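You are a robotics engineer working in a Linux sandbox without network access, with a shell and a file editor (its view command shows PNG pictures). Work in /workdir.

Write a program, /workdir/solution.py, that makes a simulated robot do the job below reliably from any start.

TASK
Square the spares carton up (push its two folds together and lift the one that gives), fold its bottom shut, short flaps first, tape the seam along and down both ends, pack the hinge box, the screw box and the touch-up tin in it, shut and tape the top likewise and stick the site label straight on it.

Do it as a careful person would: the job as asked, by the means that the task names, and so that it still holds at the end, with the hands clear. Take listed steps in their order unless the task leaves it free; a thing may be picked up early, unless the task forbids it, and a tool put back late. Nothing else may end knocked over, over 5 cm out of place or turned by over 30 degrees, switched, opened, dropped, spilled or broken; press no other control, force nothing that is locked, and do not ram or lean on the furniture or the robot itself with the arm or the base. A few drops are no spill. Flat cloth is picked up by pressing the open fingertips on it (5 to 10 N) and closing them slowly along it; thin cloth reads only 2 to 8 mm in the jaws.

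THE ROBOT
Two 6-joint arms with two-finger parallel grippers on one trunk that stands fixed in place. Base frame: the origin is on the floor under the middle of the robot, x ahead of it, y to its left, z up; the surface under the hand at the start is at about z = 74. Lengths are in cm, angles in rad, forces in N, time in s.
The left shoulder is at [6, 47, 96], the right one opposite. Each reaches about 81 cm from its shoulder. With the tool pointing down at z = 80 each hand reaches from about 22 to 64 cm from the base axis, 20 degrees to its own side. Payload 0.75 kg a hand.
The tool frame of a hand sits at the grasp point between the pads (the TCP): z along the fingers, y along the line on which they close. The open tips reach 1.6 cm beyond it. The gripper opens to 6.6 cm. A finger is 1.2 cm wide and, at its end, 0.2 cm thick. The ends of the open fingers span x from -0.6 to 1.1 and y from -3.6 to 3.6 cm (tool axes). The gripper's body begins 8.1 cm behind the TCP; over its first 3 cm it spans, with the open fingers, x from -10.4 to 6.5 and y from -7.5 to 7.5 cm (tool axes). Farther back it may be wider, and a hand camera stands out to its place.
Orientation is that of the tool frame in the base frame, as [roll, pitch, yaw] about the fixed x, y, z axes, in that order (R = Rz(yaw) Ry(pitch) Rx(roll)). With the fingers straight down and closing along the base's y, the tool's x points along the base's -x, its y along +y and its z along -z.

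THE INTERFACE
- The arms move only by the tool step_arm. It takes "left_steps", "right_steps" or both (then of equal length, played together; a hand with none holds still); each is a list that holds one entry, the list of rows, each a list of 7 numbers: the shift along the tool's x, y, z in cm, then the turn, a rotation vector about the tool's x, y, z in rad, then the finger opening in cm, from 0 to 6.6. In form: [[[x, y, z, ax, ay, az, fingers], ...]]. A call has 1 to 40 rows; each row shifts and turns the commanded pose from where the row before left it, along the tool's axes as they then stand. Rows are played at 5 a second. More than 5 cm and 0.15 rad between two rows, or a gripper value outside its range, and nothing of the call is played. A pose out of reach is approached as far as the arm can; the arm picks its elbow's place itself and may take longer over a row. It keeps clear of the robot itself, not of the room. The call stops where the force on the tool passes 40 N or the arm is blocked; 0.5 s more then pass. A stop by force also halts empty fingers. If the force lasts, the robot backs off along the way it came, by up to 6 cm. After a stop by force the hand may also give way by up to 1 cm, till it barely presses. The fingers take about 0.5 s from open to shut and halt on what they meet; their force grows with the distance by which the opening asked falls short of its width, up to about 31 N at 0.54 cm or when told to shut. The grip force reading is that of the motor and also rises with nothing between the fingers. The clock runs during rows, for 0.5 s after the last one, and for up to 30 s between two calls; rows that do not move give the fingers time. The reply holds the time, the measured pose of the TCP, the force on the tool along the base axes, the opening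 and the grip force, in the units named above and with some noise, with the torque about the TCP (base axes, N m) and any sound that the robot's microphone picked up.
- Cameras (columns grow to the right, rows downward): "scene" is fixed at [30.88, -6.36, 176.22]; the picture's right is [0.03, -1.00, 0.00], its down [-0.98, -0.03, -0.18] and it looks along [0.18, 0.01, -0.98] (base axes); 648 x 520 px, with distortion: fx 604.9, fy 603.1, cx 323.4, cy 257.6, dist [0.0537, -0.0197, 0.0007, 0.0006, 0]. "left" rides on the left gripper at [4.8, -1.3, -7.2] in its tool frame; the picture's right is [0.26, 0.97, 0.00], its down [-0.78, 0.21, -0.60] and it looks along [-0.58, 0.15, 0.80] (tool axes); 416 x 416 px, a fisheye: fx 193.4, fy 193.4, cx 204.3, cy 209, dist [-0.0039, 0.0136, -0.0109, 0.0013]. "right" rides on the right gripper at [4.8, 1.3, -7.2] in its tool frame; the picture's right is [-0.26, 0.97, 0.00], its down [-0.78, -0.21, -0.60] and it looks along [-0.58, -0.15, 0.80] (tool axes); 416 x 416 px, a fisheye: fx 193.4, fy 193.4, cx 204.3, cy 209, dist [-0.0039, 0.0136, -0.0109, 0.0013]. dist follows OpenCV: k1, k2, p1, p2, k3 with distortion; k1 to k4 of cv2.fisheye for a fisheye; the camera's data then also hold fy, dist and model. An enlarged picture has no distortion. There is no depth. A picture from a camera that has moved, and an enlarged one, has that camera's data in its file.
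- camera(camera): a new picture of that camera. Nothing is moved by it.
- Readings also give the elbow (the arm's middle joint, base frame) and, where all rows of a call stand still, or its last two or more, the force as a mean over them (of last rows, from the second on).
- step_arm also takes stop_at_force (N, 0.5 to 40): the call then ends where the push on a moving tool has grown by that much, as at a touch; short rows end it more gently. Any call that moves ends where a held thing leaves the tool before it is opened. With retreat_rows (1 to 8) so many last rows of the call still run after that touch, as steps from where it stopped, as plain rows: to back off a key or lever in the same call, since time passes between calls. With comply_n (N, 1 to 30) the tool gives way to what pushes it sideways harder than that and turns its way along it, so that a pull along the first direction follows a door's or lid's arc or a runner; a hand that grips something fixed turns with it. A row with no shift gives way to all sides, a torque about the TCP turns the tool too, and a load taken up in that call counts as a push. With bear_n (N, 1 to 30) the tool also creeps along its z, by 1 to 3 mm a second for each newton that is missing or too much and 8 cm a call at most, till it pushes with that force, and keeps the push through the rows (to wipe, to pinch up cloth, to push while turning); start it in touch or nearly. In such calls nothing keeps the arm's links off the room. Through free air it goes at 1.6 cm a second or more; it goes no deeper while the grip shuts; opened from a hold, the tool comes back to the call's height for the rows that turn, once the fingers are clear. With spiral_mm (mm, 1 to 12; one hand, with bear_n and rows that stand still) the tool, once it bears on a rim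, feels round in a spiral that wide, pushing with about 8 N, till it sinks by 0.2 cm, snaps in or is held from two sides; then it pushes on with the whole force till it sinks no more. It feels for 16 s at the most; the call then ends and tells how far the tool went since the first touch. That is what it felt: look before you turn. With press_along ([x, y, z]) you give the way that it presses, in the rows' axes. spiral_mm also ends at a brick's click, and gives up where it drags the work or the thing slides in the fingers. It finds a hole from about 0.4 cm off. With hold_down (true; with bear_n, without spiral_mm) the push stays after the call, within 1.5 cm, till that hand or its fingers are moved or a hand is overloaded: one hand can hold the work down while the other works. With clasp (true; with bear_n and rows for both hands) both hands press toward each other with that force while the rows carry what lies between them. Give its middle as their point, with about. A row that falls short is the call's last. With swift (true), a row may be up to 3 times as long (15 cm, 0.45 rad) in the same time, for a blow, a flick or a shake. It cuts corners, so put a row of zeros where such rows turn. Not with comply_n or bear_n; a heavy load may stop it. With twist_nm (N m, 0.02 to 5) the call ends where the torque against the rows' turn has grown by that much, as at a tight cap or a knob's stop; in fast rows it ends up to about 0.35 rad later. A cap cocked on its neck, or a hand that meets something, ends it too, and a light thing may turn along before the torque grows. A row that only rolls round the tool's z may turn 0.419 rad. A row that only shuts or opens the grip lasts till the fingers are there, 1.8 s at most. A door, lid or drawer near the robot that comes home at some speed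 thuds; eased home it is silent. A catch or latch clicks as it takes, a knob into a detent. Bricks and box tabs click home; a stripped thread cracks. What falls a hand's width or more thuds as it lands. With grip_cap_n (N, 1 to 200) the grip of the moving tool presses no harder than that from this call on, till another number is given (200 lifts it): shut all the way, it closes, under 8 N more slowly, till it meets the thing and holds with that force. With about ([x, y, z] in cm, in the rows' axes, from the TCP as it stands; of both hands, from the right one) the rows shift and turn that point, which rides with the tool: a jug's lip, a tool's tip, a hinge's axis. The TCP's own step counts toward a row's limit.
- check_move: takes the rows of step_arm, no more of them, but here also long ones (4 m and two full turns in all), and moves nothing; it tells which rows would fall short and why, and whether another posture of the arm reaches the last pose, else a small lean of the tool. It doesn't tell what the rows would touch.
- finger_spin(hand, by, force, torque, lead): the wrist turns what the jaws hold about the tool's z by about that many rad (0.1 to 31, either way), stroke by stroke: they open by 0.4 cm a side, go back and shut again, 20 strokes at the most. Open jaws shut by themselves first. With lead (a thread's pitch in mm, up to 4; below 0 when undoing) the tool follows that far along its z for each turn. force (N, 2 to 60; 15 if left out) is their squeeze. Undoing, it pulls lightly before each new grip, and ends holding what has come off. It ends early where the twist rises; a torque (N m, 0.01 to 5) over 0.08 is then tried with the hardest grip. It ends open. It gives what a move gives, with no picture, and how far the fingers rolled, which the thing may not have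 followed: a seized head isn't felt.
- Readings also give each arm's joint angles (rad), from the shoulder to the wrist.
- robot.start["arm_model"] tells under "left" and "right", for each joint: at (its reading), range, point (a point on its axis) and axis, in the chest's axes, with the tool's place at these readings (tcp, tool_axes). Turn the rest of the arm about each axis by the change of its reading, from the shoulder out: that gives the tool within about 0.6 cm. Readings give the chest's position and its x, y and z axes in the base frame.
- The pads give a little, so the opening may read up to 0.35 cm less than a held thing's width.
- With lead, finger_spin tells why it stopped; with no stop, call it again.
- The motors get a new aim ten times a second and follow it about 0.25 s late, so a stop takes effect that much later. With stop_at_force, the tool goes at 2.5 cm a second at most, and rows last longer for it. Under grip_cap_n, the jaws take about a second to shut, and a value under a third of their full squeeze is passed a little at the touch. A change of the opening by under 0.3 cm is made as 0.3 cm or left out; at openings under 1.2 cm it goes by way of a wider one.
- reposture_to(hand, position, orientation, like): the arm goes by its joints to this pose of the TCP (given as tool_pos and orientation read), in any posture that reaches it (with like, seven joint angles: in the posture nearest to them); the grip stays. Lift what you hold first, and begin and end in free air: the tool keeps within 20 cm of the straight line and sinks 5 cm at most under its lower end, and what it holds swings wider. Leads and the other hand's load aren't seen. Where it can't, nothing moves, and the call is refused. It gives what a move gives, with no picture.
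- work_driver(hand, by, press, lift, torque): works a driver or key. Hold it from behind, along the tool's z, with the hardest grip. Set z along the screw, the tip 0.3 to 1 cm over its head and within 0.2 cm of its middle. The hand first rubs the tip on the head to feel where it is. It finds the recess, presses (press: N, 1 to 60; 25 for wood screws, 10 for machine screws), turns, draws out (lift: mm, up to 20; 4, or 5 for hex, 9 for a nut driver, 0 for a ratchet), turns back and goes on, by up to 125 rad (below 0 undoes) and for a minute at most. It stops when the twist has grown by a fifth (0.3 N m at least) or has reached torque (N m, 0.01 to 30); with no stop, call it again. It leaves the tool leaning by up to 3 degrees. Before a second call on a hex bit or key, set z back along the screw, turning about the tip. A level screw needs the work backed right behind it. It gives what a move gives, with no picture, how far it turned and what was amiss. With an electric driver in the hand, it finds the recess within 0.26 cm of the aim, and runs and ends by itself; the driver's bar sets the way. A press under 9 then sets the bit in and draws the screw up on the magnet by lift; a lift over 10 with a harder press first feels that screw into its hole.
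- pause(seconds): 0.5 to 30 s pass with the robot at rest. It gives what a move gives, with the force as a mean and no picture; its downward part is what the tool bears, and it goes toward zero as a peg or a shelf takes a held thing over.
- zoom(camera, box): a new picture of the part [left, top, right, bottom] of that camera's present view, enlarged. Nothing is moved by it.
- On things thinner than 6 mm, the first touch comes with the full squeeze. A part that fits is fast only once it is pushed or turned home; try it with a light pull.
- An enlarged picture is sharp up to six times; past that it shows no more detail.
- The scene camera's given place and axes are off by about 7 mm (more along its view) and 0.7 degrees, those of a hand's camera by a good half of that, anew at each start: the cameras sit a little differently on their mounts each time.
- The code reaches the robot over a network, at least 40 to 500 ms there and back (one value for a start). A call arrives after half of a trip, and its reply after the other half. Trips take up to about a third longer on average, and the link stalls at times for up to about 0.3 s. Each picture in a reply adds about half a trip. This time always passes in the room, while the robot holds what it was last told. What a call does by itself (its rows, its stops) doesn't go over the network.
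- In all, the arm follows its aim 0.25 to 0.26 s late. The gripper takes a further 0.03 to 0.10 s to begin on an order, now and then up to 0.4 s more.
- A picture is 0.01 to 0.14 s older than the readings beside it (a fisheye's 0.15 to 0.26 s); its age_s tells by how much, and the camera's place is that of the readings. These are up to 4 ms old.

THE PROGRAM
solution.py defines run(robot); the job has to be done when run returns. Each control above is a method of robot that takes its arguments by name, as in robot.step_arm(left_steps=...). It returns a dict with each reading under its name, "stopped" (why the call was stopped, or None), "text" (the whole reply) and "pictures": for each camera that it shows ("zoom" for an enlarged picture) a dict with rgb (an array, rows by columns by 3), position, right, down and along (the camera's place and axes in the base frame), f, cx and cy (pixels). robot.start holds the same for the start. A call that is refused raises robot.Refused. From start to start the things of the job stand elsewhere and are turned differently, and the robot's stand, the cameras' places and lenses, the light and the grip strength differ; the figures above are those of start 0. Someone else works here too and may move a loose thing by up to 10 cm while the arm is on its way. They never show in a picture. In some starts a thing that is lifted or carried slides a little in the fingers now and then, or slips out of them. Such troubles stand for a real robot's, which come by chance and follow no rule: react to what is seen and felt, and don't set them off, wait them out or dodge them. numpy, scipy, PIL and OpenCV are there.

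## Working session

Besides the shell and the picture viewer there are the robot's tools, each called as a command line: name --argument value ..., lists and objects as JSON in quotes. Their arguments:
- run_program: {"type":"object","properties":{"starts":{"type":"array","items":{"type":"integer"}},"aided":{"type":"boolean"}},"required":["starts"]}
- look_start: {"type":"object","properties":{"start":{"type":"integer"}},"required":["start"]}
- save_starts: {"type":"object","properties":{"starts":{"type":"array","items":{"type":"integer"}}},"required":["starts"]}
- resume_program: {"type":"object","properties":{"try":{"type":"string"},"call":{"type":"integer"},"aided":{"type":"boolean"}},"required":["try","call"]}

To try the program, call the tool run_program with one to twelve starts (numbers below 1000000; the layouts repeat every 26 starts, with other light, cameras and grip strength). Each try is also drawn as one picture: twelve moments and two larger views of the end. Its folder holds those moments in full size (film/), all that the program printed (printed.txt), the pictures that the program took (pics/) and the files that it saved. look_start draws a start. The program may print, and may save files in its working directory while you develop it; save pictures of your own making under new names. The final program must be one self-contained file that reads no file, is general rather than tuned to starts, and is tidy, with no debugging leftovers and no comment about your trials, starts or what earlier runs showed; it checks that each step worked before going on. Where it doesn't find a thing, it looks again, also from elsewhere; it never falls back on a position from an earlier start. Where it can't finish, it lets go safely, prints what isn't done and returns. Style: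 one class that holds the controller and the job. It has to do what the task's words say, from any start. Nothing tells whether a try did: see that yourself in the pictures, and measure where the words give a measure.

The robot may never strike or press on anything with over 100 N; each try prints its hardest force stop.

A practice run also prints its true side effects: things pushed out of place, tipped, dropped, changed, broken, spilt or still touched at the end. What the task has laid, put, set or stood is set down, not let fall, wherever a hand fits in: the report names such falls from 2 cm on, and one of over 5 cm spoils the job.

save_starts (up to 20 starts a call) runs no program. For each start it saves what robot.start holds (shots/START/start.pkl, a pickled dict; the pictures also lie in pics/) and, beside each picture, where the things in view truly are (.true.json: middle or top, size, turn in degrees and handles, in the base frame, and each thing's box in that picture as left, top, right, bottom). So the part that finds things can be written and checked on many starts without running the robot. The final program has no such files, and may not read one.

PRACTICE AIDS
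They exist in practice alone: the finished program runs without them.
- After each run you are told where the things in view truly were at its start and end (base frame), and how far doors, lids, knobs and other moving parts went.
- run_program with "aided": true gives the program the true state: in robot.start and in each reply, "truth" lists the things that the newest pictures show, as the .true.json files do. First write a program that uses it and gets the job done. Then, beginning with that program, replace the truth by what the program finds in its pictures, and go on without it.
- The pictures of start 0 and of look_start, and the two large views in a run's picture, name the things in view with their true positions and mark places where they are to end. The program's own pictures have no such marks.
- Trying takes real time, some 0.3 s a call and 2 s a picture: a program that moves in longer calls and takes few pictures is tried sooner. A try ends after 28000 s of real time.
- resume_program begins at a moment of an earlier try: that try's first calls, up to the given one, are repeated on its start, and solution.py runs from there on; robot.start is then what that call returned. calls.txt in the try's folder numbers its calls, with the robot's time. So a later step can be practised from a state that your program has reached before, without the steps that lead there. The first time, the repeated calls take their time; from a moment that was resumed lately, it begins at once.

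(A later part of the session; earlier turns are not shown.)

```bash
cd /workdir/src; sed -n 270,510p 60_job.py
```

```text
                if self.serves(self.spots['inverted'], station, script, slack):
                    break
                self.play(self.approach('inverted', lambda: shifting(self.spots['inverted'])))
                self.review('inverted', np.r_[station, [90] * 5])
            self.make_room(script(self.spots['inverted']))
            self.transform(self.approach('inverted', lambda: script(self.spots['inverted'])), 'upright', np.r_[station, 90, 0, 0, 0, 0])
        self.carry('crease', splay=18)  # a long flap that leans in would lock the short ones

    def pack(self, name):
        if np.any(np.abs(app(inv(placed(self.spots['upright'])), placed(self.spots[name])[:3, 3])) > (11, 7.5, 1)):
            self.carry('crease')
            hold = self.pick(name, True)
            self.put(name, self.approach('upright', lambda: packing(name, self.spots['upright'], hold[2, 3])))
        del self.obstacles[name]

    # ------------------------------------------------------------ tape and label

    def take_gun(self):
        steps = self.approach('gun', lambda: self.best(fetching, itertools.product([self.spots['gun']], TWISTS, ROLLS), NEAR_GUN), 'right')
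        self.play(steps, 1, 4)
        if not 1.6 < self.width('right') < 2.6:
            raise RuntimeError('the gun is not in the jaws')
        del self.obstacles['gun']
        self.stations.setdefault(('gun', self.state), self.spots['gun'])
        self.grip_on_gun = gun_grip()
        self.play(steps, 4)

    def check_grip(self):
        """Sees how the gun now sits in the right hand."""
        views = [self.look('right'), self.look('scene')]
        T = gun_grip() @ inv(self.tool('right'))
        views[0]['arms'], views[1]['arms'] = np.zeros((0, 4)), carried(T, views[1]['arms'][:-len(GUN_BALLS) - 8])
        for view in views:
            view.update(mount=T @ self.eye(view), camera='known')
        spots, shares = max((self.fit(views, {'slip': (0, 0, swing)}, (1.2, 0.7, 0.4, 0.2, 0.15)) for swing in (-12, -3, 6, 16, 28, 40)),
                            key=lambda result: result[1]['slip'] - 0.006 * abs(result[0]['slip'][2]))
        if shares['slip'] < 0.3 or not 1.6 < self.width('right') < 2.6:
            raise RuntimeError('the gun has slipped')
        self.grip_on_gun = inv(slipped(spots['slip'])) @ gun_grip()
        self.load['right'] = gun_load(self.grip_on_gun)

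    def lay_gun_down(self):
        home = np.r_[self.stations['gun', self.state][:2], self.stations['gun', 'inverted'][2]]
        options = [(home + [0, 0, turn], self.grip_on_gun, roll) for turn in TWISTS for roll in (*ROLLS, 0)]
        option = self.choose(returning, options, NEAR_GUN)[0]
        self.play(returning(*option))
        self.note('gun', option[0])

    def tape_script(self):
        """The script for taping, in the style that suits this bench and the way in which the gun now sits in the hand."""
        self.check_grip()
        if self.grip_on_gun[2, 2] > -cos(20):
            raise RuntimeError('the gun has swung too far in the jaws')
        script = functools.partial(taping, self.state, self.spots[self.state], self.grip_on_gun)
        for name, values in TAPING.items():
            (value,), _ = self.choose(lambda value: script(**{name: value}), zip(values), ('plate', 'label', 'leaflet'))
            script = functools.partial(script, **{name: value})
        return script

    def prised(self):
        """How far the gun is turned between the jaws, to judge by their width."""
        return 48 * max(0, self.width('right') - 2.2)

    def lay_tape(self, script, number, aside):
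        """Plays a step of the taping, and again harder and to each side till the tape is heard to take; gives how far aside that was."""
        rips, step = self.heard.count('rip'), script(prised=self.prised(), aside=aside)[number]
        self.play([step])
        if 'rolls' not in step or self.heard.count('rip') > rips:
            return aside
        if step['rolls'][2] < 0 and 'rolls' in script()[number - 1] and self.prised() > 5:  # the roller has run ahead
            return aside
        for gain, more in ((1.25, 0), (1.25, 1.1), (1.25, -1.1), (1.5, 0), (1.5, 1.6), (1.5, -1.6)):
            steps = script(prised=self.prised(), aside=aside + more)
            self.play(retracing(steps[number - 1], steps[number], gain if self.prised() < 5 else 1))
            if self.heard.count('rip') > rips:
                return aside + more
        return None

    def tape(self):
        """Tapes the carton. One silent stretch may have been laid along with the one before it, but not two."""
        self.move(push={'left': -26 * Z})
        self.take_gun()
        self.play(self.tape_script()(), 0, 1)
        script, aside, silent, self.heard = self.tape_script(), 0, True, []
        for number, step in list(enumerate(script()))[1:]:
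            taken = self.lay_tape(script, number, aside)
            if taken is None and silent:
                raise RuntimeError('the tape does not take')
            if 'rolls' in step:
                aside, silent = (aside, True) if taken is None else (taken, False)
        if 'snap' not in self.heard:
            raise RuntimeError('the tape was not cut')

    def shut(self):
        self.fold_longs()
        self.attempt(self.tape, self.find_seam, ['right'])

    def put_gun_back(self):
        if self.load['right']['weight']:
            self.check_grip()
            self.lay_gun_down()
        self.withdraw()
        if not (self.taped(self.locate(self.state)) or self.taped(self.inspect(0, 0))):
            raise RuntimeError('the tape is not on the seam')

    def taped(self, spot):
        """Whether one of the latest views shows a browner band along the seam of the carton at this spot."""
        points = app(placed(spot, RIM[self.state]), grid(np.arange(-11, 12), (-1.2, 1.2, -5, 5), 0))
        for view in self.latest:
            maps, weights = self.overhead([view], points, ['rosy'])
            contrast = (maps['rosy'] @ (0.5, 0.5, -0.5, -0.5))[weights[0].min(axis=1) > 1]
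            if len(contrast) > 7 and np.median(contrast) > 0.022:
                return True
        return False

    def clear_feeder(self):
        """Chooses how to take the label, and draws the carton aside if it is in the way of that."""
        def sequel(turn, step):
            return drawing('upright', start, start + step) * bool(step.any()) + labelling(placed(start + step, RIM['upright']), label_grip(turn))

        def roomy(turn, step):
            return gap(swept[turn], bulk('upright', start + step)) > min(3, 1 + norm(step))
        peels = {turn: peeling(self.spots['label'], label_grip(turn)) for turn in (-15, -30, -45)}
        rooms = {turn: min(0.8, self.margins(script, ['plate']).min()) for turn, script in peels.items()}
        swept = {turn: np.vstack(self.trace(peels[turn])[2]) for turn in peels if rooms[turn] == max(rooms.values())}
        steps = np.pad(list(itertools.product(range(-8, 9, 2), range(-26, 1, 2))), ((0, 0), (0, 6)))
        options = sorted(itertools.product(swept, steps), key=lambda option: norm(option[1]) - 0.6 * option[0])
        for _ in range(4):
            start = self.spots['upright']
            (turn, step), _ = self.choose(sequel, (option for option in options if roomy(*option)), FIXED)
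            if not step.any():
                return label_grip(turn)
            self.play(self.approach('upright', lambda: drawing('upright', self.spots['upright'], start + step)))
            self.review('upright', start + step)
        raise RuntimeError('the carton is still in front of the feeder')

    def peel_label(self):
        self.load['left'] = NO_LOAD
        self.grip_on_label = self.clear_feeder()
        steps = self.approach('label', lambda: peeling(self.spots['label'], self.grip_on_label))
        self.play(steps, 0, 4)
        if self.width('left') > 0.35:
            raise RuntimeError('the jaws have caught the feeder')
        self.play(steps, 4)

    def lay_label(self):
        """Hangs the label over the lid, sets it straight and lays it down."""
        def script():
            return labelling(placed(self.spots['upright'], RIM['upright']), self.grip_on_label)
        self.inspect(-4, -5)
        self.play(self.approach('upright', script), 0, 2)
        for _ in range(3):
            error = self.label_error('hanging label', LABEL_START, self.looks('upright'))
            if change(error, (0, 0, 0)) < 0.5:
                break
            self.grip_on_label = inv(placed(error, 0)) @ self.grip_on_label
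            self.play(script(), 1, 2)
        self.play(script(), 2)

    def stick_label(self):
        if self.grip_on_label is None or self.seek('label', self.spots['label'], [self.look('scene')])[0] > 0.55:
            self.peel_label()
        if self.load['left'] is LABEL_LOAD:
            self.lay_label()
        self.withdraw('left')
        self.play(smoothing(placed(self.spots['upright'], RIM['upright'])))
        self.inspect(-4, -3)
        if change(self.label_error('stuck label', LABEL_START + 1.6 * X, self.latest), (0, 0, 0)) > 2:
            print('The label is on the carton, but not straight.')
        self.withdraw()

    def label_error(self, name, place, views):
        """How far the label's near edge is off this place on the lid, and how far it is turned against the seam."""
        carton = self.spots['upright']
        frame = placed(carton) @ pose(place)
        spots, shares = max((self.fit(views, {name: np.r_[frame[:2, 3], carton[2] + turn]}, (2, 1.2, 0.7, 0.4, 0.3)) for turn in (180, 165, 195, 150, 210)),
                            key=lambda result: result[1][name])
        if shares[name] < 0.3:
            raise RuntimeError('the label is not over the carton')
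        return np.r_[app(inv(frame), [*spots[name][:2], 0])[:2], wrap(spots[name][2] - carton[2] - 180)]

    # ------------------------------------------------------------ the whole job

    def let_go(self, hands):
        """Frees the hands from the work; what they carry is put down first."""
        self.relax(*hands)
        loaded = [hand for hand in hands if self.load[hand]['weight'] and self.width(hand) > 1.2]
        empty = [hand for hand in hands if hand not in loaded and self.load[hand] is not LABEL_LOAD]
        self.load.update(dict.fromkeys(empty, NO_LOAD))
        dropped = self.in_hand if 'left' in empty else None
        if dropped:
            self.leave(*dropped)
        self.move(jaws={hand: np.clip(self.width(hand) + 1, 3, 6.6) if hand in empty else self.jaw[hand] for hand in hands}, wait=2)
        for hand in hands:
            with contextlib.suppress(RuntimeError):
                self.move(**{hand: shifted(back(self.aim(hand), 3), 3 * Z)}, speed=8)
            if hand == 'left' and hand in loaded:
                self.park(*self.in_hand)
            elif hand in loaded:
                with contextlib.suppress(RuntimeError):
                    self.check_grip()
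                self.lay_gun_down()
            self.withdraw(hand)
        if dropped:
            self.find(dropped[0], [self.look('scene')])

    def attempt(self, step, check, hands=HANDS, tries=5):
        """Does a step; after a mishap it frees these hands, checks how things stand and starts the step anew."""
        for number in range(tries):
            try:
                if number:
                    self.let_go(hands)
                if number and self.stations:
                    check()
                return step()
            except RuntimeError as mishap:
                if number == tries - 1:
                    raise
                self.report(mishap)

    def report(self, mishap):
        print(f'Trying again, as {mishap}.')

    def work(self):
        steps = [('look the bench over', self.survey), ('plan the work', self.plan), ('make room', self.make_room),
                 ('square the carton up', self.square_up), ('stand it bottom up', self.stand_up),
                 ('fold the short bottom flaps', self.fold_shorts), ('shut and tape the bottom', self.shut),
                 ('lay the gun aside', self.put_gun_back), ('turn the carton over', self.turn_over),
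                 *((f'pack the {name}', functools.partial(self.pack, name)) for name in GOODS),
                 ('fold the short top flaps', self.fold_shorts), ('shut and tape the top', self.shut), ('put the gun back', self.put_gun_back),
                 ('stick the label on', self.stick_label)]
        for number, (_, step) in enumerate(steps):
            try:
                self.attempt(step, self.identify)
            except Exception as mishap:
                print(f'Stopping, as {mishap}. Not done: {", ".join(what for what, _ in steps[number:])}.')
                with contextlib.suppress(RuntimeError):
                    self.let_go(HANDS)
                return
        print('The carton is packed, taped and labelled.')
```

```bash
cd /workdir/src; cat 40_motion.py 45_planning.py
```

```text
class Packer:
    """Drives the two soft arms in true space, looks at the work and does the job."""

    def __init__(self, robot):
        self.robot, self.now = robot, robot.start
        self.errors = {'left': np.zeros(18), 'right': np.zeros(18), 'scene': np.zeros(6), 'known': np.zeros(6)}
        self.q = {h: self.joints(h) for h in HANDS}
        self.sent = {h: pose(self.reading(h)[:3, 3], DOWN) for h in HANDS}
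        self.jaw = {h: 6.6 for h in HANDS}
        self.trail = {h: np.zeros(6) for h in HANDS}
        self.push = {h: np.zeros(3) for h in HANDS}
        self.load = {h: NO_LOAD for h in HANDS}
        self.obstacles, self.planned = dict(STAND), {}
        self.grey, self.spots, self.stations = {}, {}, {}
        self.edges, self.zone, self.grip_on_gun, self.grip_on_label = None, np.zeros((0, 4)), None, None
        self.state, self.possible, self.in_hand, self.latest, self.heard = 'flat', (), None, [], []
        self.rest, self.random = dict.fromkeys(HANDS, REST), np.random.default_rng(0)

    # ------------------------------------------------------------ readings

    def call(self, name, **arguments):
        try:
            reply = getattr(self.robot, name)(**arguments)
        except self.robot.Refused as refusal:
            raise RuntimeError(f'{name} was refused: {refusal}')
        if 'left_tool_pos' in reply:
            self.now = reply
        self.heard += re.findall(r'\w+', ' '.join(re.findall('heard: (.*)', reply['text'])))
        return reply

    def reading(self, hand):
        return pose(self.now[hand + '_tool_pos'], Rotation.from_euler('xyz', self.now[hand + '_orientation']).as_matrix())

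    def motors(self, hand):
        rough = np.delete(self.now[hand + '_joint angles'], 2)
        return ik_near(hand, self.reading(hand), rough)[0] if abs(rough[4]) > 0.1 and rough[2] > 0.3 else rough

    def joints(self, hand):
        return self.motors(hand) + self.errors[hand][:6]

    def place(self, hand, q):
        return footing(hand, self.errors[hand]) @ fk(hand, q)

    def tool(self, hand):
        return self.place(hand, self.joints(hand))

    def aim(self, hand):
        return self.place(hand, self.q[hand])

    def width(self, hand):
        return self.now[hand + '_gripper_width']

    # ------------------------------------------------------------ moving

    def room(self, hand, q):
        """How far the nearest joint is from its stop."""
        motors = q - self.errors[hand][:6]
        return min((motors - LIMITS[:, 0]).min(), (LIMITS[:, 1] - motors).min())

    def posture(self, hand, T, flipped=False, near=None):
        T = inv(footing(hand, self.errors[hand])) @ T
        q, spare = ik(hand, T, flipped) if near is None else ik_near(hand, T, near)
        if spare < 0.3 or self.room(hand, q) < 0.03:
            raise RuntimeError(f'the {hand} hand cannot reach {T[:3, 3].round()}')
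        return q

    def rows(self, keys, pushes, speed):
        """For each hand, rows of joint angles and push that run through its key poses (straight) or key postures."""
        paths = {h: [np.r_[self.q[h], self.push[h]]] for h in keys}
        for i in range(max(map(len, keys.values()))):
            count, excess = 1, 2
            while excess > 1.001:
                parts, excess = {}, 0
                for h in keys:
                    goal, q, push = keys[h][min(i, len(keys[h]) - 1)], paths[h][-1][:6], paths[h][-1][6:]
                    qs = [q]
                    for t in np.arange(1, count + 1) / count:
                        qs.append(q + (goal - q) * t if goal.ndim == 1 else self.posture(h, blend(self.place(h, q), goal, t), near=qs[-1]))
                    final = fk(h, qs[-1])[:3, :3].T @ pushes[h][min(i, len(pushes[h]) - 1)] if h in pushes else push
                    parts[h] = np.hstack([qs, np.linspace(push, final, count + 1)])[1:]
                    excess = max(excess, norm(final - push) / count / 2.5)
                    for a, b in zip(qs, qs[1:]):
                        step, turn = apart(fk(h, a), fk(h, b))
                        excess = max(excess, step / min(speed / 5, 3.8), turn / min(speed / 60, 0.115), np.abs(b - a).max() / 0.2)
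                if count > 300:
                    raise RuntimeError('a path runs through a singular posture')
                count = max(count + 1, math.ceil(count * excess))
            for h in keys:
                paths[h] += list(parts[h])
        return paths

    def order(self, hand, row, change):
        """The pose to ask for so that the soft arm comes to rest at the row's joint angles with the row's push."""
        q, load = row[:6], self.load[hand]
        self.trail[hand] = np.clip(self.trail[hand] + change[:6] / 0.003, -1, 1)
        down = TRAIL_DOWN + np.eye(6)[1] * 0.028 * max(0.0, math.sin(q[1] + CRANK + 0.1))
        friction = self.trail[hand] * np.where(self.trail[hand] > 0, TRAIL_UP, down)
        bend = give(hand, q, row[6:], load['point']) + give(hand, q, load['weight'] * fk(hand, q)[2, :3], load['middle'])
        return fk(hand, q - self.errors[hand][:6] + bend + friction)

    def move(self, left=None, right=None, speed=18.0, jaws=None, push=None, wait=0, steady=False, **options):
        """Moves through poses or postures; push gives the force that each hand is to exert at each of them.

        A steady move does not help the joints over their friction where they turn back, as that makes the hand hop.
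        """
        keys = {h: [k] if isinstance(k, np.ndarray) else list(k) for h, k in zip(HANDS, (left, right)) if k is not None}
        pushes = {h: np.atleast_2d(force) for h, force in (push or {}).items()}
        for h in [*(jaws or {}), *pushes]:
            keys.setdefault(h, [self.q[h]])
        paths = {h: path + path[-1:] * wait for h, path in self.rows(keys, pushes, speed).items()}
        self.jaw.update(jaws or {})
        total = min(map(len, paths.values())) - 1
        for first in range(0, total, 40):
            last = min(total, first + 40)
            orders, steps = {h: [self.sent[h]] for h in paths}, {h + '_steps': [[]] for h in paths}
            for (h, path), i in itertools.product(paths.items(), range(first, last)):
                A, B = orders[h][-1], self.order(h, path[i + 1], (path[i + 1] - path[i]) * (not steady))
                step, turn = apart(A, B)
                orders[h].append(blend(A, B, 1 / max(1, step / 4.95, turn / 0.149)))
                D = inv(A) @ orders[h][-1]
                steps[h + '_steps'][0].append(np.r_[D[:3, 3], rotvec(D[:3, :3]), self.jaw[h]].tolist())
            reply = self.call('step_arm', **steps, **options)
            if reply['stopped'] or 'out of reach' in reply['text']:
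                self.catch_up(reply['text'], orders)
                raise RuntimeError('a move ended early: ' + (reply['stopped'] or 'out of reach'))
            for h, path in paths.items():
                self.sent[h], self.q[h], self.push[h] = orders[h][-1], path[last][:6], path[last][6:]

    def catch_up(self, text, orders):
        """Finds out where the commands stand after a call that ended early."""
        for h in HANDS:
            here = self.reading(h)
            if 'now the measured one' in text:
                self.sent[h] = here
            elif h in orders:
                way = [blend(A, B, t) for A, B in zip(orders[h], orders[h][1:]) for t in np.linspace(0, 1, 11)]
                self.sent[h] = min(way, key=lambda T: np.dot(apart(T, here), (1, 3)))
            else:
                continue
            self.q[h], self.push[h] = self.joints(h), np.zeros(3)

    def grip(self, hands, width, **options):
        self.move(jaws={h: width for h in hands}, wait=3, **options)

    def relax(self, *hands):
        self.move(push={h: np.zeros(3) for h in hands})

    def settle(self, *hands):
        """In free air: takes what the hands are off their aim out of the moves that follow."""
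        for h in hands:
            self.sent[h] = self.reading(h) @ inv(fk(h, self.q[h] - self.errors[h][:6])) @ self.sent[h]

    def reposture(self, hand, q):
        """Goes by the joints, as a wrist has to in order to flip over."""
        motors = q - self.errors[hand][:6]
        T = fk(hand, motors)
        reply = self.call('reposture_to', hand=hand, position=T[:3, 3].tolist(), like=np.insert(motors, 2, 0).tolist(),
                          orientation=Rotation.from_matrix(T[:3, :3]).as_euler('xyz').tolist())
        if reply['stopped']:
            self.catch_up(reply['text'], {hand: [self.reading(hand)] * 2})
            raise RuntimeError('a move ended early: ' + reply['stopped'])
        self.sent[hand], self.q[hand] = T, q

    # ------------------------------------------------------------ finding a free way

    def balls(self, hand, q, jaw=None, load=None):
        T, elbow, wrist = links(hand, q)
        own = np.vstack([hand_balls(hand, self.jaw[hand] if jaw is None else jaw), (load or self.load[hand])['balls']])
        forearm = np.column_stack([np.linspace(wrist, elbow, 8), np.full(8, 3.6)])
        return carried(footing(hand, self.errors[hand]), np.vstack([carried(T, own), forearm]))

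    def route(self, hand, goal, jaw, margin=2.5):
        """Postures up to the goal that keep clear of everything known, less so only near a tight start or end."""
        start, other = self.q[hand], self.balls(OTHER[hand], self.q[OTHER[hand]])
        low, high = LIMITS.T + self.errors[hand][:6] + [[0.1], [-0.1]]
        (low if goal[4] > 0 else high)[4] = math.copysign(0.25, goal[4])

        def body(q):
            return self.balls(hand, q, jaw)

        def distances(balls):
            return np.array([gap_between(balls, other)] + [gap(balls, o) for o in self.obstacles.values()])

        def dip(q):
            return abs(fk(hand, q)[2, 2])

        load, ends = self.load[hand], [(body(q), distances(body(q)) - 0.25) for q in (start, goal)]
        steepest, weakest = max(load['dip'], dip(start) + 0.04, dip(goal) + 0.04), min(0, strength(hand, start, load['weight']))

        def free(q):
            balls = body(q)
            need = np.min([slack + 0.2 * norm((balls - end)[:, :3]).max() for end, slack in ends], axis=0)
            return np.all(distances(balls) >= np.minimum(need, margin)) and strength(hand, q, load['weight']) > weakest and dip(q) <= steepest

        def clear(a, b):
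            count = math.ceil((norm((body(a) - body(b))[:, :3]).max() + 5 * np.abs(a - b).max()) / 1.5) + 1
            return all(free(a + (b - a) * i / count) for i in sorted(range(1, count + 1), key=lambda i: i * 0.618 % 1))

        def tree(q):
            T = fk(hand, q)
            ways = [[q]]
            for step in (-4 * T[:3, 2], -8 * T[:3, 2], 6 * Z, 12 * Z, 22 * Z, 8 * Z - 5 * T[:3, 2],
                         8 * unit(shoulder(hand) - T[:3, 3]) - 8 * T[:3, 2]):
                out, spare = ik_near(hand, shifted(T, step), q)
                if spare > 1 and np.all(out > low) and np.all(out < high) and clear(q, out):
                    ways.append([q, out])
            return ways

        def shortcut(way):
            if len(way) == 1:
                return []
            i = next(i for i in range(len(way) - 1, 0, -1) if i == 1 or clear(way[0], way[i]))
            return [way[i]] + shortcut(way[i:])

        if clear(start, goal):
            return [goal]
        trees, random = (tree(start), tree(goal)), self.random
        for a, b in sorted(itertools.product(*trees), key=lambda pair: np.abs(pair[0][-1] - pair[1][-1]) @ SWEEP):
            if clear(a[-1], b[-1]):
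                return shortcut(a + b[::-1])
        for i in range(1500):
            aim = np.clip(start + random.random() * (goal - start) + random.normal(0, 0.25 + i / 1500, 6), low, high)
            way = min(trees[i % 2], key=lambda w: np.abs(w[-1] - aim) @ SWEEP)
            new = way[-1] + (aim - way[-1]) * min(1, 25 / (np.abs(way[-1] - aim) @ SWEEP))
            if clear(way[-1], new):
                trees[i % 2].append(way + [new])
                for rest in sorted(trees[1 - i % 2], key=lambda w: np.abs(w[-1] - new) @ SWEEP)[:2]:
                    if clear(new, rest[-1]):
                        return shortcut((way + [new] + rest[::-1])[::-1 if i % 2 else 1])
        raise RuntimeError(f'no free way for the {hand} hand')

    def travel(self, hand, goal, jaw=None, **options):
        """Goes through free air to a pose or posture, round all that is known."""
        goal = goal if goal.ndim == 1 else self.posture(hand, goal)
        jaw = self.jaw[hand] if jaw is None else jaw
        if goal[4] * self.q[hand][4] < 0:
            roll, bend = (goal + self.q[hand])[[3, 5]] / 2, 0.3 * np.sign(goal[4])
            self.travel(hand, np.array([0.35, -0.6, 2.1, roll[0], -bend, roll[1]]), jaw)
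            self.reposture(hand, np.array([0.35, -0.6, 2.1, roll[0], bend, roll[1]]))
        self.move(**{hand: self.route(hand, goal, max(jaw, self.jaw[hand]))}, jaws={hand: jaw}, wait=1, **options)
        self.settle(hand)


    # ------------------------------------------------------------ planning

    def trace(self, script):
        """Follows a script on paper: the postures for its free steps, what each pose has to spare (cm) and the balls that it sweeps."""
        postures, spares, swept = {}, [], []
        for hand in HANDS:
            runs, jaw, load = [], self.jaw[hand], self.load[hand]
            for number, step in enumerate(script):
                jaw, poses = step.get('jaws', {}).get(hand, jaw), step.get(hand, [])
                for T in [poses] if isinstance(poses, np.ndarray) else poses:
                    load = step.get('load', load)
                    if step.get('free') or not runs:
                        runs.append((number, []))
                    runs[-1][1].append((inv(footing(hand, self.errors[hand])) @ T, jaw, load))
            for number, run in runs:
                qs, spare = self.chain(hand, [T for T, _, _ in run], 0)
                if min(spare) < 1:
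                    qs, spare = max((qs, spare), self.chain(hand, [T for T, _, _ in run], 1), key=lambda option: np.minimum(option[1], 1).sum())
                postures[number] = qs[0]
                for room, q, (_, jaw, load) in zip(spare, qs, run):
                    swept.append(self.balls(hand, q, jaw, load))
                    spares.append(min(room, strength(hand, q, load['weight']), gap(swept[-1][:HAND_BALLS], STAND['plate']) + 0.9))
        swept += [np.insert(step['passes'], 3, step.get('sway', 0), axis=1) for step in script if 'passes' in step]
        return postures, spares, swept

    def chain(self, hand, poses, flipped):
        qs, spare = [ik(hand, poses[0], flipped)[0]], []
        for T in poses:
            q, reach = ik_near(hand, T, qs[-1])
            qs.append(q)
            bend = (q[4] - np.array([0, self.errors[hand][4]])) * (-1 if flipped else 1)
            wrist = min(np.interp(bend.min(), (-2, 0.07, 0.14, 0.27, 2), (-40, 0.6, 1.3, 2, 40)), 2.5 * (math.pi - abs(q[3] - qs[-2][3])))
            spare.append(min(reach + 0.3, 25 * self.room(hand, q), wrist))
        return qs[1:], spare

    def margins(self, script, names):
        """All that a script has to spare: in reach, which weighs most, from these obstacles and on the table's top."""
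        _, spares, swept = self.trace(script)
        starts, balls = np.cumsum([0] + [len(b) for b in swept[:-1]]), np.vstack(swept)
        clear = np.min([gaps(balls, obstacle) for name, obstacle in (self.obstacles | self.planned).items() if name in names], axis=0)
        support = [step['rests'][:, 0].min() - self.edges[0] + 3.5 for step in script if 'rests' in step]
        return np.r_[np.minimum(spares, 4 * np.array(spares) - 4.4), np.minimum.reduceat(clear, starts), support]

    def arrange(self, script, usual):
        """The values (x, y, yaw, ...) near the usual ones that leave the script most room."""
        def values(x):
            return np.array(usual) + (x - 10) * np.array([2, 2, 4, 2, 2, 2])[:len(x)]

        def shortfalls(x):
            return np.r_[np.maximum(0, 2 - self.margins(script(values(x)), FIXED)) ** 1.5, 0.1 * (x - 10)]
        results = []
        for first in ((0, 0), (-2, -2), (0, -3), (-1, 2), (0, 4)):
            results.append(least_squares(shortfalls, 10 + np.pad(first, (0, len(usual) - 2)), diff_step=0.003, x_scale=0.1,
                                         xtol=0.003, ftol=0.02, max_nfev=12))
            if results[-1].fun.max() < 2.5:
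                break
        return values(min(results, key=lambda result: result.cost).x)

    def choose(self, script, options, names):
        """The first of the options that leaves the script room enough, else the one that leaves most; and that room."""
        best = (math.inf,)
        for option in options:
            margins = self.margins(script(*option), names)
            if margins.min() > 0.8:
                return option, margins.min()
            best = min(best, ((np.maximum(0, 1.5 - margins) ** 6).sum(), option, margins.min()), key=lambda entry: entry[0])
        return best[1:]

    def best(self, script, options, names=('plate', 'label', 'leaflet')):
        return script(*self.choose(script, options, names)[0])

    def play(self, script, first=0, last=None):
        """Carries out a script, or this part of it."""
        postures, spares, _ = self.trace(script)
        if min(spares, default=1) < 0.6:
            raise RuntimeError('the work is out of reach')
        shifts = dict.fromkeys(HANDS, 0 * Z)
        for number, step in list(enumerate(script))[first:last]:
            hand = 'left' if 'left' in step else 'right'
            self.load[hand] = step.get('load', self.load[hand])
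            if step.get('free'):
                jaw = step.get('jaws', self.jaw)[hand]
                if jaw != self.jaw[hand] or np.abs(postures[number] - self.q[hand]) @ SWEEP > 5:
                    self.travel(hand, postures[number], jaw)
            else:
                self.move(**{key: [shifted(T, shifts[key]) for T in np.reshape(value, (-1, 4, 4))] if key in HANDS else value
                             for key, value in step.items() if key not in REMARKS})
            self.settle(*step.get('settle', ()))
            for hand in step.get('feel', ()):
                shifts[hand] = (self.tool(hand) - self.aim(hand))[2, 3] * Z
                if shifts[hand][2] > 0.4:
                    raise RuntimeError(f'the {hand} hand did not come down to the table')
            if any(not 0.05 < self.width(hand) < 0.9 for hand in step.get('holding', ())):
                raise RuntimeError('a flap is not in the jaws')
```

```bash
cd /workdir; cat wd.py; python3 wd.py 110 104 2>&1 | tail -60
```

```text
"""wd.py RUN... : the wedge step of tucking"""
import sys,glob,re
for r in sys.argv[1:]:
  for d in sorted(glob.glob(f'/workdir/runs/{r}_start*')):
    L=open(d+'/log.txt').read().split('\n')
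    for i,l in enumerate(L):
        if re.match(r'\[\d+\] fold_longs:\d+ L [^R]* w0\.2\d?$',l) and re.match(r'\[\d+\] fold_longs:\d+ R .* w3\.\d+$',L[i+1]) and ' R ' in L[i+3]:
            f=[x for x in L[i-6:i] if 'find' in x][-1]; t=re.findall(r'\[([^\]]*)\]',f); 
            g=lambda s:re.sub(r'\s+',' ',re.sub(r'\.(?=[\s\]])','',s[s.index(' e['):])).replace('[ ','[')
            nxt=[x for x in L[i:i+22] if 'find' in x]
            print(d.split('/')[-1].replace('start',''),f.split()[1][:3],' '.join(t[-1].split()[3:6]),'|',g(L[i+2]),'|',g(L[i+3]),'|',nxt and ' '.join(re.findall(r'\[([^\]]*)\]',nxt[0])[-1].split()[4:]))
110_130 inv 88.5 74. 73.8 |  e[0.1 -0.1 0.4] F[-0 -1 12] w6.03 |  e[0.3 -0.4 -0.4] F[-0 -1 -1] w6.34 | 82.3 88.5 -0.8 32.9
110_130 upr 87.9 70.2 69.3 |  e[0.1 -0 0.6] F[-1 -0 14] w6.17 |  e[-0.1 -0.2 -0.5] F[0 0 -2] w6.13 | 82.5 88.4 -0.1 32.8
110_131 inv 87.9 73.3 72. |  e[-0 -0.1 0.5] F[-2 -2 12] w6.11 |  e[-0 -0.5 -0.5] F[0 -2 -2] w6.32 | 82.1 88.5 -1.2 32.5
110_131 upr 88.1 68.4 67.4 |  e[0.1 -0.1 0.5] F[-7 -7 16] w6.11 |  e[0.4 0.1 0.2] F[2 2 1] w4.0 | 82.6 88.2 0.1 32.1
110_132 inv 87.7 72.5 72.1 |  e[0.2 -0.1 0.4] F[-3 -3 12] w6.04 |  e[0.2 -0.5 -0.5] F[0 -1 -0] w6.32 | 82.2 88.5 -1.1 32.7
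110_132 upr 88. 68.1 67.3 |  e[-0.1 -0.1 0.5] F[-6 -5 14] w6.04 |  e[-0.1 -0.2 -0.2] F[-0 2 -2] w4.29 | 82.6 88.3 0.1 32.2
110_133 inv 89.9 73.5 72.3 |  e[0.1 -0 0.6] F[-2 -2 13] w6.11 |  e[0.1 -0.3 -0.5] F[0 -1 0] w6.37 | 86. 85.1 -0.8 32.7
110_133 upr 90.5 68. 67.4 |  e[-0.1 -0 0.7] F[-4 -4 12] w6.18 |  e[0.1 0.2 0.2] F[2 1 -2] w4.29 | 86.4 84.7 -0.1 32.6
110_134 inv 89.2 72.8 72.2 |  e[0.1 0 0.4] F[-0 -1 12] w5.92 |  e[0.1 -0.4 -0.4] F[0 -2 -2] w6.18 | 84.4 86.4 0.1 31.8
110_134 upr 89.2 68. 67.2 |  e[-0 0.1 0.6] F[-4 -4 15] w5.96 |  e[-0.1 -0 -0.3] F[0 1 3] w4.22 | 84.3 86.6 0.7 32.
110_135 inv 87.9 72.5 75.9 |  e[0.1 -0.2 0.3] F[-1 -2 12] w5.98 |  e[0.4 -0.7 -0.4] F[3 -2 1] w6.18 | 82.1 88.4 -0.9 31.7
110_135 upr 87.9 67.9 67.1 |  e[0.1 -0.1 0.5] F[-4 -4 14] w6.01 |  e[0.2 -0.2 0.3] F[3 2 1] w4.04 | 82.5 88.4 -0.1 32.6
110_137 inv 88.3 72.1 72.6 |  e[0.1 0.1 0.5] F[-2 -4 9] w6.14 |  e[0.2 0 0.2] F[0 -1 -4] w5.38 | 82.1 88.5 -0.4 32.2
110_137 upr 88. 68.7 68. |  e[0.1 0.2 0.6] F[-5 -5 13] w6.14 |  e[0.2 0.2 0.1] F[1 4 -2] w4.29 | 82.5 88.3 0.1 32.3
110_138 inv 87.7 73.4 72.8 |  e[0.3 -0.2 0.5] F[-3 -1 12] w6.1 |  e[0.4 -0.6 -0.5] F[0 -1 -1] w6.35 | 82.1 88.5 -0.3 32.4
110_138 upr 88. 68.1 67. |  e[-0 -0 0.6] F[-3 -4 13] w6.15 |  e[0.1 -0 0.1] F[0 2 -1] w4.4 | 82.4 88.3 -0.2 32.
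110_139 inv 88.4 72.7 71.7 |  e[0 0.1 0.4] F[-2 -2 12] w6.0 |  e[-0 -0.3 -0.4] F[0 -2 -1] w6.08 | 82.1 88.5 -0.8 32.3
110_139 upr 88. 69.9 68.9 |  e[-0 -0 0.5] F[-3 -4 13] w6.0 |  e[-0.1 -0.2 -0.4] F[1 1 -1] w6.0 | 82.3 88.3 -0.1 31.8
110_140 inv 88.4 74.2 74. |  e[-0 0.1 0.4] F[-2 0 14] w5.99 |  e[0.1 -0.3 -0.7] F[1 -1 -2] w6.33 | 82.3 88.5 -0.4 33.2
110_140 upr 88. 69.6 68.6 |  e[-0.1 -0.3 0.5] F[-8 -8 14] w6.03 |  e[-0.1 -0.4 -0.3] F[2 1 0] w6.07 | 82.6 88.4 -0.3 32.8
110_141 inv 87.6 71.9 71.3 |  e[0 -0.1 0.7] F[-1 -2 15] w6.14 |  e[0.3 0.2 2.1] F[-0 1 15] w4.71 | 82.1 88.5 -0.1 32.2
104_27 inv 89.1 74.1 72.3 |  e[0 -0 0.1] F[-2 -2 11] w5.8 |  e[0.1 -0.4 -0.5] F[1 -0 -1] w6.16 | 85. 85.9 -0.4 32.
104_27 upr 89.9 68.3 67.4 |  e[-0 -0 0.3] F[-3 -2 13] w5.92 |  e[-0 -0 -0.2] F[2 2 -1] w4.28 | 85.3 85.4 -0.2 31.5
104_33 inv 88.8 73.3 72.2 |  e[0.3 0 0.2] F[0 -0 12] w5.81 |  e[0.3 -0.3 -0.6] F[1 -0 -1] w6.04 | 85. 86. 0.1 32.3
104_33 upr 89.2 68.4 67.5 |  e[-0.2 0 0.3] F[-7 -6 12] w5.85 |  e[-0.1 0 -0.2] F[3 4 1] w4.03 | 84.2 86.3 -0.1 30.9
104_36 inv 89. 73.5 72.1 |  e[-0.1 0.1 0.3] F[-1 -2 10] w5.92 |  e[0.2 -0.4 -0.4] F[1 -2 -1] w6.22 | 82.2 88.5 -0.9 32.4
104_36 upr 88.1 68.5 67.6 |  e[0 0 0.4] F[-6 -5 14] w5.96 |  e[0.1 0 -0.3] F[-0 3 -1] w4.49 | 82.5 88.3 0.3 31.9
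104_40 inv 89.8 74. 72.7 |  e[-0 -0.2 0.2] F[-2 -2 10] w5.88 |  e[0.1 -0.5 -0.5] F[2 -1 -1] w6.22 | 84.5 86.6 -0.4 32.8
104_40 upr 89.3 68.8 68. |  e[-0 -0.1 0.5] F[-2 -2 13] w5.99 |  e[-0.2 0 -0.3] F[2 0 -4] w5.21 | 84.5 86.4 -0.2 32.4
104_44 inv 87.7 74.5 74. |  e[0.1 0.1 0.2] F[-0 0 10] w5.92 |  e[0.2 -0.3 -0.3] F[1 0 0] w6.28 | 82.3 88.5 -0.4 32.9
104_50 inv 88.2 72.2 71.5 |  e[-0 -0.2 0.5] F[-0 -2 13] w6.14 |  e[-0 -0.5 -0.3] F[-1 -4 -4] w5.87 | 82. 88.5 -0.6 31.8
104_50 upr 88. 68. 67.1 |  e[0.1 -0 0.5] F[-4 -5 14] w6.14 |  e[0.3 0.1 0.2] F[1 2 0] w4.08 | 82.3 88.3 0.4 31.8
```

```bash
cd /workdir/src; cat 10_geom.py
```

```text
"""Makes up, packs, tapes and labels the spares carton with two arms.

Lengths are in cm, forces in N; joint angles are in rad, all other angles in degrees.
"""
import contextlib
import functools
import itertools
import math
import re

import cv2
import numpy as np
from scipy.optimize import least_squares
from scipy.spatial.transform import Rotation

# ---------------------------------------------------------------- poses

X, Y, Z = np.eye(3)
TABLE = 74.0


def sin(angle):
    return math.sin(math.radians(angle))


def cos(angle):
    return math.cos(math.radians(angle))


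def wrap(angle, period=360):
    return (angle + period / 2) % period - period / 2


def norm(v):
    return np.linalg.norm(v, axis=-1)


def unit(v):
    return np.asarray(v, float) / norm(v)


def Rx(angle):
    c, s = cos(angle), sin(angle)
    return np.array([[1.0, 0, 0], [0, c, -s], [0, s, c]])


def Ry(angle):
    c, s = cos(angle), sin(angle)
    return np.array([[c, 0, s], [0, 1.0, 0], [-s, 0, c]])


def Rz(angle):
    c, s = cos(angle), sin(angle)
    return np.array([[c, -s, 0], [s, c, 0], [0, 0, 1.0]])


def rotvec(R):
    return Rotation.from_matrix(R).as_rotvec()


def rotation(vector):
    return cv2.Rodrigues(np.asarray(vector, float))[0]


def axes(z, x):
    """The rotation with this z axis whose x axis is nearest to x."""
    z = unit(z)
    y = unit(np.cross(z, x))
    return np.column_stack([np.cross(y, z), y, z])


def pose(position=(0, 0, 0), R=np.eye(3)):
    T = np.eye(4)
    T[:3, :3], T[:3, 3] = R, position
    return T


def offset(error):
    """The small move that a shift and a rotation vector make."""
    return pose(error[:3], rotation(error[3:]))


def placed(spot, z=TABLE):
    """The frame of a spot (x, y, yaw) at a height."""
    return pose([spot[0], spot[1], z], Rz(spot[2]))


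def change(spot, other):
    """How far two spots differ, a turn of five degrees counting as a centimetre."""
    return norm([spot[0] - other[0], spot[1] - other[1], wrap(spot[2] - other[2]) / 5])


def inv(T):
    return pose(-T[:3, :3].T @ T[:3, 3], T[:3, :3].T)


def app(T, points):
    return np.asarray(points, float) @ T[:3, :3].T + T[:3, 3]


def shifted(T, step):
    return pose(T[:3, 3] + step, T[:3, :3])


def back(T, distance):
    return shifted(T, -distance * T[:3, 2])


def blend(A, B, t):
    R = A[:3, :3] @ rotation(rotvec(A[:3, :3].T @ B[:3, :3]) * t)
    return pose(A[:3, 3] + t * (B[:3, 3] - A[:3, 3]), R)


def apart(A, B):
    """Distance and turn (rad) between two poses."""
    turn = math.acos(min(1, max(-1, ((A[:3, :3] * B[:3, :3]).sum() - 1) / 2)))
    return float(norm(B[:3, 3] - A[:3, 3])), turn


def tip_at(point, R, tip=(0, 0, 1.6)):
    """The tool pose that brings a point of the hand, the fingertips by default, to this place."""
    return pose(np.asarray(point, float) - R @ np.array(tip, float), R)


DOWN = axes(-Z, -X)

# ---------------------------------------------------------------- the arms

HANDS = ('left', 'right')
SIDE = {'left': 1, 'right': -1}
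OTHER = {'left': 'right', 'right': 'left'}
UPPER_ARM, FOREARM, HAND, CRANK = 30.59, 30.0, 20.0, 0.1974
LIMITS = np.array([[-3.05, 3.05], [-1.815, 1.2217], [0.035, 3.106], [-3.054, 3.054], [-1.8326, 2.199], [-3.054, 3.054]])
STIFFNESS = np.array([72.0, 320.0, 260.0, 75.0, 100.0, 12.0])  # N m per rad
TRAIL_UP = np.array([3, 8, 7, 5, 5, 6]) / 1000  # how far friction holds each joint back
TRAIL_DOWN = np.array([3, 6, 10, 5, 5, 6]) / 1000
SWEEP = np.array([50, 45, 35, 15, 20, 8.0])  # how far each joint moves the hand, per rad


def shoulder(hand):
    return np.array([6.0, 47.0 * SIDE[hand], 96.0])


def footing(hand, error):
    """What an arm's being set a little off on its stand does to its poses."""
    return pose(shoulder(hand)) @ offset(error[6:12]) @ pose(-shoulder(hand))


def links(hand, q):
    """Tool pose, elbow and wrist at these joint angles."""
    a = np.degrees(q)
    R = Rz(-SIDE[hand] * a[0])
    elbow = shoulder(hand) + R @ Ry(a[1] + math.degrees(CRANK))[:, 2] * UPPER_ARM
    R = R @ Ry(a[1] + a[2])
    wrist = elbow + R[:, 2] * FOREARM
    R = R @ Rz(-SIDE[hand] * a[3]) @ Ry(a[4]) @ Rz(-SIDE[hand] * a[5])
    return pose(wrist + R[:, 2] * HAND, R), elbow, wrist


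def fk(hand, q):
    return links(hand, q)[0]


def ik(hand, T, flipped=False):
    """Joint angles with the wrist bent down or flipped over, and the reach that the arm has to spare."""
    m, s = -SIDE[hand], -1 if flipped else 1
    w = T[:3, 3] - T[:3, 2] * HAND - shoulder(hand)
    spare = UPPER_ARM + FOREARM - math.sqrt(w @ w)
    d = min(max(UPPER_ARM + FOREARM - spare, 1), UPPER_ARM + FOREARM - 1e-6)
    head, lean = math.atan2(w[1], w[0]), math.atan2(math.hypot(w[0], w[1]), w[2])
    upper = lean - math.acos((UPPER_ARM ** 2 + d * d - FOREARM ** 2) / (2 * UPPER_ARM * d)) - CRANK
    fore = lean + math.acos((FOREARM ** 2 + d * d - UPPER_ARM ** 2) / (2 * FOREARM * d))
    W = (Rz(math.degrees(head)) @ Ry(math.degrees(fore))).T @ T[:3, :3]
    return np.array([m * head, upper, fore - upper, m * math.atan2(s * W[1, 2], s * W[0, 2]),
                     s * math.acos(max(-1, min(1, W[2, 2]))), m * math.atan2(s * W[2, 1], -s * W[2, 0])]), spare


def ik_near(hand, T, near):
    q, spare = ik(hand, T, near[4] < 0)
    return near + wrap(q - near, 2 * math.pi), spare


def give(hand, q, force, point):
    """How far the joints yield when this point of the hand exerts this force (both in tool axes)."""
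    if not force.any():
        return np.zeros(6)
    T = fk(hand, q)
    lever = np.array([app(fk(hand, q + d), point) - app(T, point) for d in np.eye(6) * 1e-4]) * 100
    return lever @ (T[:3, :3] @ force) / STIFFNESS


def strength(hand, q, weight):
    """How much farther out the shoulder could still lift the arm with this weight."""
    T, _, wrist = links(hand, q)
    return 67.5 - 2.7 * weight - (0.63, 0.37) @ norm((np.array([wrist, T[:3, 3]]) - shoulder(hand))[:, :2])


def finger_balls(jaw):
    """The fingers as balls (x, y, z, radius) in the tool frame."""
    finger = np.array([(0.2, 0.1, 1.1, 0.6), (0.1, 0.3, 0.2, 0.85), (-0.2, 0.5, -1.0, 1.25), (-0.6, 0.8, -2.7, 1.7), (-1.1, 1.8, -5.6, 2.7)])
    finger[:, 1] += jaw / 2
    return np.vstack([finger, finger * [1, -1, 1, 1]])


def hand_balls(hand, jaw):
    eye = -1.3 * SIDE[hand]
    rail = [(0, y, -9.5, 1.7) for y in (-5.8, -3, 0, 3, 5.8)]
    body = [(-7.4, 0, -11.9, 3.7), (-4, 0, -12.5, 2.2), (4.8, eye, -8.2, 1.8), (3.2, eye, -10.5, 2.0), (0, 0, -13, 3.7), (0, 0, -17, 3.7)]
    return np.vstack([finger_balls(jaw), rail, body])


def carried(T, balls):
    return np.column_stack([app(T, balls[:, :3]), balls[:, 3]])


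def block(T, size):
    """An obstacle, which is a list of boxes: one of this size about the frame T."""
    return [(inv(T), np.asarray(size, float) / 2)]


def gaps(balls, obstacle):
    d = np.array([np.abs(app(T, balls[:, :3])) - half for T, half in obstacle])
    return (norm(np.maximum(d, 0)) + np.minimum(d.max(axis=2), 0)).min(axis=0) - balls[:, 3]


def gap(balls, obstacle):
    return float(gaps(balls, obstacle).min())


def gap_between(a, b):
    return float((norm(a[:, None, :3] - b[None, :, :3]) - a[:, None, 3] - b[None, :, 3]).min())


STAND = {'table': block(pose([60, 0, 64]), [200, 200, 20]), 'plate': block(pose([0, 0, 80.75]), [39, 140, 6.5]),
         'mast': block(pose([-14, 0, 110]), [12, 16, 120]),
         'shoulders': [box for hand in HANDS for box in block(pose(shoulder(hand) - 4 * Z), [16, 16, 21])]}
HAND_BALLS = len(hand_balls('left', 0))
FIXED = ('plate', 'label', 'leaflet', 'gun')  # what the work has to keep clear of
NO_LOAD = {'balls': np.zeros((0, 4)), 'point': np.array([0, 0, 1.6]), 'weight': 0.0, 'middle': np.zeros(3), 'dip': 1.1}
REST = np.array([0.2, -0.45, 1.85, 0.0, 1.55, 0.0])
```

```bash
cd /workdir/src; cat 20_shapes.py; cat x_job.py st.sh dryall.sh ed.py
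```

```text
# ---------------------------------------------------------------- the things

GOODS = {'hinge box': (11.5, 5.2, 3.6), 'screw box': (7.2, 4.8, 3.8), 'tin': (5.1, 5.1, 4.0)}
RIM = {'inverted': 92.8, 'upright': 84.4}  # height of the upper long flaps' creases
LABEL_HEIGHT = 81.5
HANDLE = np.array([-3.45, -1.75, 2.3])  # where the gun is held


def part(colour, middle, size, rounded=False):
    return colour, pose(middle), np.array(size) / 2, rounded


def moved(T, parts):
    return [(colour, T @ frame, half, rounded) for colour, frame, half, rounded in parts]


def wall(rim, i, corner=90):
    """A wall's frame at the rim: x along it, y inward, z up. In the rim's frame, x along the seam, the walls stand at +x, -x, +y, -y."""
    across = cos(corner) * X + sin(corner) * Y
    middle, along = [(12 * X, across), (-12 * X, -across), (8.5 * across, -X), (-8.5 * across, X)][i]
    inward = np.array([-along[1], along[0], 0])
    return rim @ pose(middle - 0.2 * inward, np.column_stack([along, inward, Z]))


def flap(rim, i, angle, corner=90):
    """The frame of a wall's upper flap, z from the crease to the tip; it is shut at 90."""
    return wall(rim, i, corner) @ pose(-0.4 * Z * (i < 2), Rx(-angle))


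def tube(corner, upper=(0, 0, 0, 0), lower=0):
    parts = []
    for i in range(4):
        length, crease = (17, 4.7) if i < 2 else (24, 5.1)
        middle = wall(pose(-5.1 * Z), i, corner)
        parts += moved(middle, [part('card', (0, 0, 0), (length, 0.4, 2 * crease))])
        for end, angle in ((1, upper[i]), (-1, lower)):
            splayed = i > 1 and angle == 0 and min(upper) > 89
            parts += moved(middle @ pose(end * crease * Z, Rx(-end * angle)),
                           [part('any' if splayed else 'card', (0, 0, 4.3 * end), (length - 0.6, 0.4, 8.6))])
    return parts


def hull(rim, top, bottom, corner=90):
    """Points all over the carton's walls between two heights from the rim."""
    sheet = grid(np.linspace(-1, 1, 13), np.linspace(bottom, top, 13), 0).reshape(-1, 3)[:, [0, 2, 1]]
    return np.vstack([app(wall(rim, i, corner), sheet * [8.7 if i < 2 else 12.2, 1, 1]) for i in range(4)])


def footprint(spot):
    """The part of the standing carton that has to be over the table."""
    return app(placed(spot), [(x, y, 0) for x in (-7.5, 7.5) for y in (-4.5, 4.5)])


def lying(spot):
    """The bottom's rim as the carton lies on a long wall; the spot is that wall's, yaw along the tube, then the corner angle."""
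    return placed(spot) @ pose([-5.1, -8.5 * cos(spot[3]), 0.4 + 8.5 * sin(spot[3])], np.column_stack([Y, -Z, -X]))


def slipped(slip):
    """The gun's frame after it has slid along and across its handle and swung between the pads."""
    return pose(HANDLE + [slip[0], 0, slip[1]], Ry(slip[2])) @ pose(-HANDLE)


def printed(colour, size, band):
    """A box with a coloured band (middle, size) on its white lid."""
    return [part('any', (0, 0, size[2] / 2), size), part('white', (0, 0, size[2]), (*size[:2], 0.02)),
            part(colour, (*band[0], size[2]), (*band[1], 0.04))]


SHAPES = {
    'flat': [part('face', (0, -17, 1.35), (10.1, 24, 0.02)), part('face', (0, -16.85, 1.35), (27.3, 23.7, 0.02))]
    + moved(pose([0, -5, 1.35], Rx(-2)), [part('face', (0, 8.5, 0), (9.4, 17, 0.02)), part('face', (0, 8.3, 0), (26.55, 16.6, 0.02))]),
    'hinge box': printed('blue', GOODS['hinge box'], ((0, 1.89), (11.45, 1.42))),
    'screw box': printed('red', GOODS['screw box'], ((2.59, 0), (2.03, 4.8))),
    'tin': [part('green', (0, 0, 4), (3.53, 3.53, 0.02), True)],
    'gun': [part('red', (3.65, 0.9, 5.5), (7.56, 7.56, 0.02), True), part('orange', (3.65, 0.9, 5.3), (11, 11, 0.02), True),
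            part('red', (-8.7, -1.75, 2.8), (12.9, 2.05, 3.2))],
    'leaflet': [part('paper', (1, 0, 0.3), (2, 42, 0.02)), part('any', (7, 0, 0.3), (10, 50, 0.02))],
    'label': [part('pale', (0, 0, 7.5), (11.5, 7.7, 0.02)), part('dark', (2.6, 0, 3.7), (11.8, 12, 7.4))],
    'hanging label': moved(pose((RIM['upright'] - TABLE + 7.8) * Z, Ry(35)), [part('plain', (5.7, 0, 0), (11.4, 7.6, 0.02))]),
    'stuck label': [part('plain', (5.7, 0, RIM['upright'] - TABLE), (11.4, 7.6, 0.02))],
}
BULK = {'gun': [((-8.5, -1.75, 0), (13.6, 2.4, 9.6)), ((11, -3.5, 0), (9, 6, 11.6)),
                *(((3.65, 0.9, 0), (*size, 11.6)) for size in ((11, 5), (8.6, 8.6), (5, 11)))],
        'leaflet': [((13, 0, -9.5), (34, 42, 20))],
        'label': [((2.6, 0, 0), (11.8, 12, 15)), ((0, 0, 0), (11.5, 7.7, 15))], 'tin': [((0, 0, 2), (4.8, 4.8, 4))]}


def shape(name, spot):
    """A thing's parts: colour, frame, half sizes and whether it is a disc."""
    if name == 'lying':
        return moved(lying(spot), tube(spot[3]))
    if name == 'slip':
        return moved(slipped(spot), SHAPES['gun'])
    if name in RIM:
        return moved(placed(spot, RIM[name]), tube(spot[3], spot[4:], 90 * (name == 'upright')))
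    return moved(placed(spot), SHAPES[name])


def bulk(name, spot):
    """The room that a thing takes up, as an obstacle."""
    frame = placed(spot)
    if name in BULK:
        lean = pose(R=Ry(-60 * (name == 'leaflet')))
        return [box for middle, size in BULK[name] for box in block(frame @ lean @ pose(middle), size)]
    signs = np.array(list(itertools.product((-1, 1), repeat=3)))
    corners = np.vstack([app(inv(frame) @ p[1], signs * p[2]) for p in shape(name, spot)])
    low, high = corners.min(axis=0) * [1, 1, 0], corners.max(axis=0)
    return block(frame @ pose((low + high) / 2), high - low)


CARTON = ('flat', 'lying', 'inverted', 'upright')
SEARCH = {'flat': ((44, -13, 0), 22), 'label': ((57, 14, 0), 22), 'leaflet': ((68, -20, 0), 18), 'gun': ((49, -55, 0), 20),
          **dict.fromkeys(GOODS, ((44, 18, 0), 30))}  # the part of the bench in which each thing is first looked for
TURNS = {'flat': range(-48, 49, 4), 'label': range(-60, 61, 6), 'leaflet': range(-20, 21, 2), 'gun': range(-54, 61, 6),
         'hinge box': range(0, 360, 10), 'screw box': range(0, 360, 12), 'tin': [0]}


REPLAN, PEEK = False, True
Dev.TRACE = ()


def run(robot):
    import traceback
    b = Dev(robot, STATE)
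    if STATE and FIRST > 1 and REPLAN: b.plan(); log(b.stations)
    if STATE and STATE.endswith('t.pkl') and STATE[-6].isdigit(): b.fold_longs = lambda: (b.__dict__.pop('fold_longs'), b.find_seam())
    if STATE and FIRST > 6: b.stations.setdefault(('gun', 'inverted'), b.spots['gun'])
    try:
        b.work()
    except KeyboardInterrupt:
        pass
    except Exception as e:
        log('FAILED', repr(e), [(t.name, t.lineno) for t in traceback.extract_tb(e.__traceback__)][1:])


STATE, FIRST, LAST = None, 0, 99
#!/bin/bash
# st.sh RUN_DIR|- STATE_NAME FIRST LAST : build the dev program resuming from a saved state
cd /workdir/src; s=None; [ "$1" != - ] && s="'/workdir/runs/$1/$2.pkl'" && grep "^== $2 " ../runs/$1/log.txt
sed -i "s|^STATE, FIRST, LAST = .*|STATE, FIRST, LAST = $s, $3, $4|" x_job.py; python3 mk.py x_job.py
#!/bin/bash
cd /workdir/src; export OMP_NUM_THREADS=1; a=(); b=(); n=0
for i in ${@:-$(seq 0 25)}; do ((n++%2)) && b+=($i) || a+=($i); done
timeout 560 python3 dry.py ${a[@]} >/tmp/o1 2>&1 & timeout 560 python3 dry.py ${b[@]} >/tmp/o2 2>&1; wait
cat /tmp/o1 /tmp/o2 | awk '/^[0-9]+ [0-9]+ s cpu/{h=$1; n++; next} {if(h!=""){printf "\n%s:",h; h=""}; printf "%s",$0} END{print "\n" n " run"}' | sed -e 's/  */ /g' -e 's/tight //g' -e 's/:[0-9][0-9]* / /g' | cut -c1-${W:-300}
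def sub(f,a,b,n=1):
    f='/workdir/src/'+f; s=open(f).read(); assert s.count(a)>=1,(f,a)
    if n==1: assert s.count(a)==1,(f,a,s.count(a))
    open(f,'w').write(s.replace(a,b))
def swap(f,start,end,new):
    """replace from the text start up to (not including) the text end"""
    f='/workdir/src/'+f; s=open(f).read(); i=s.index(start); j=s.index(end,i+1) if end else len(s); open(f,'w').write(s[:i]+new+s[j:])
```

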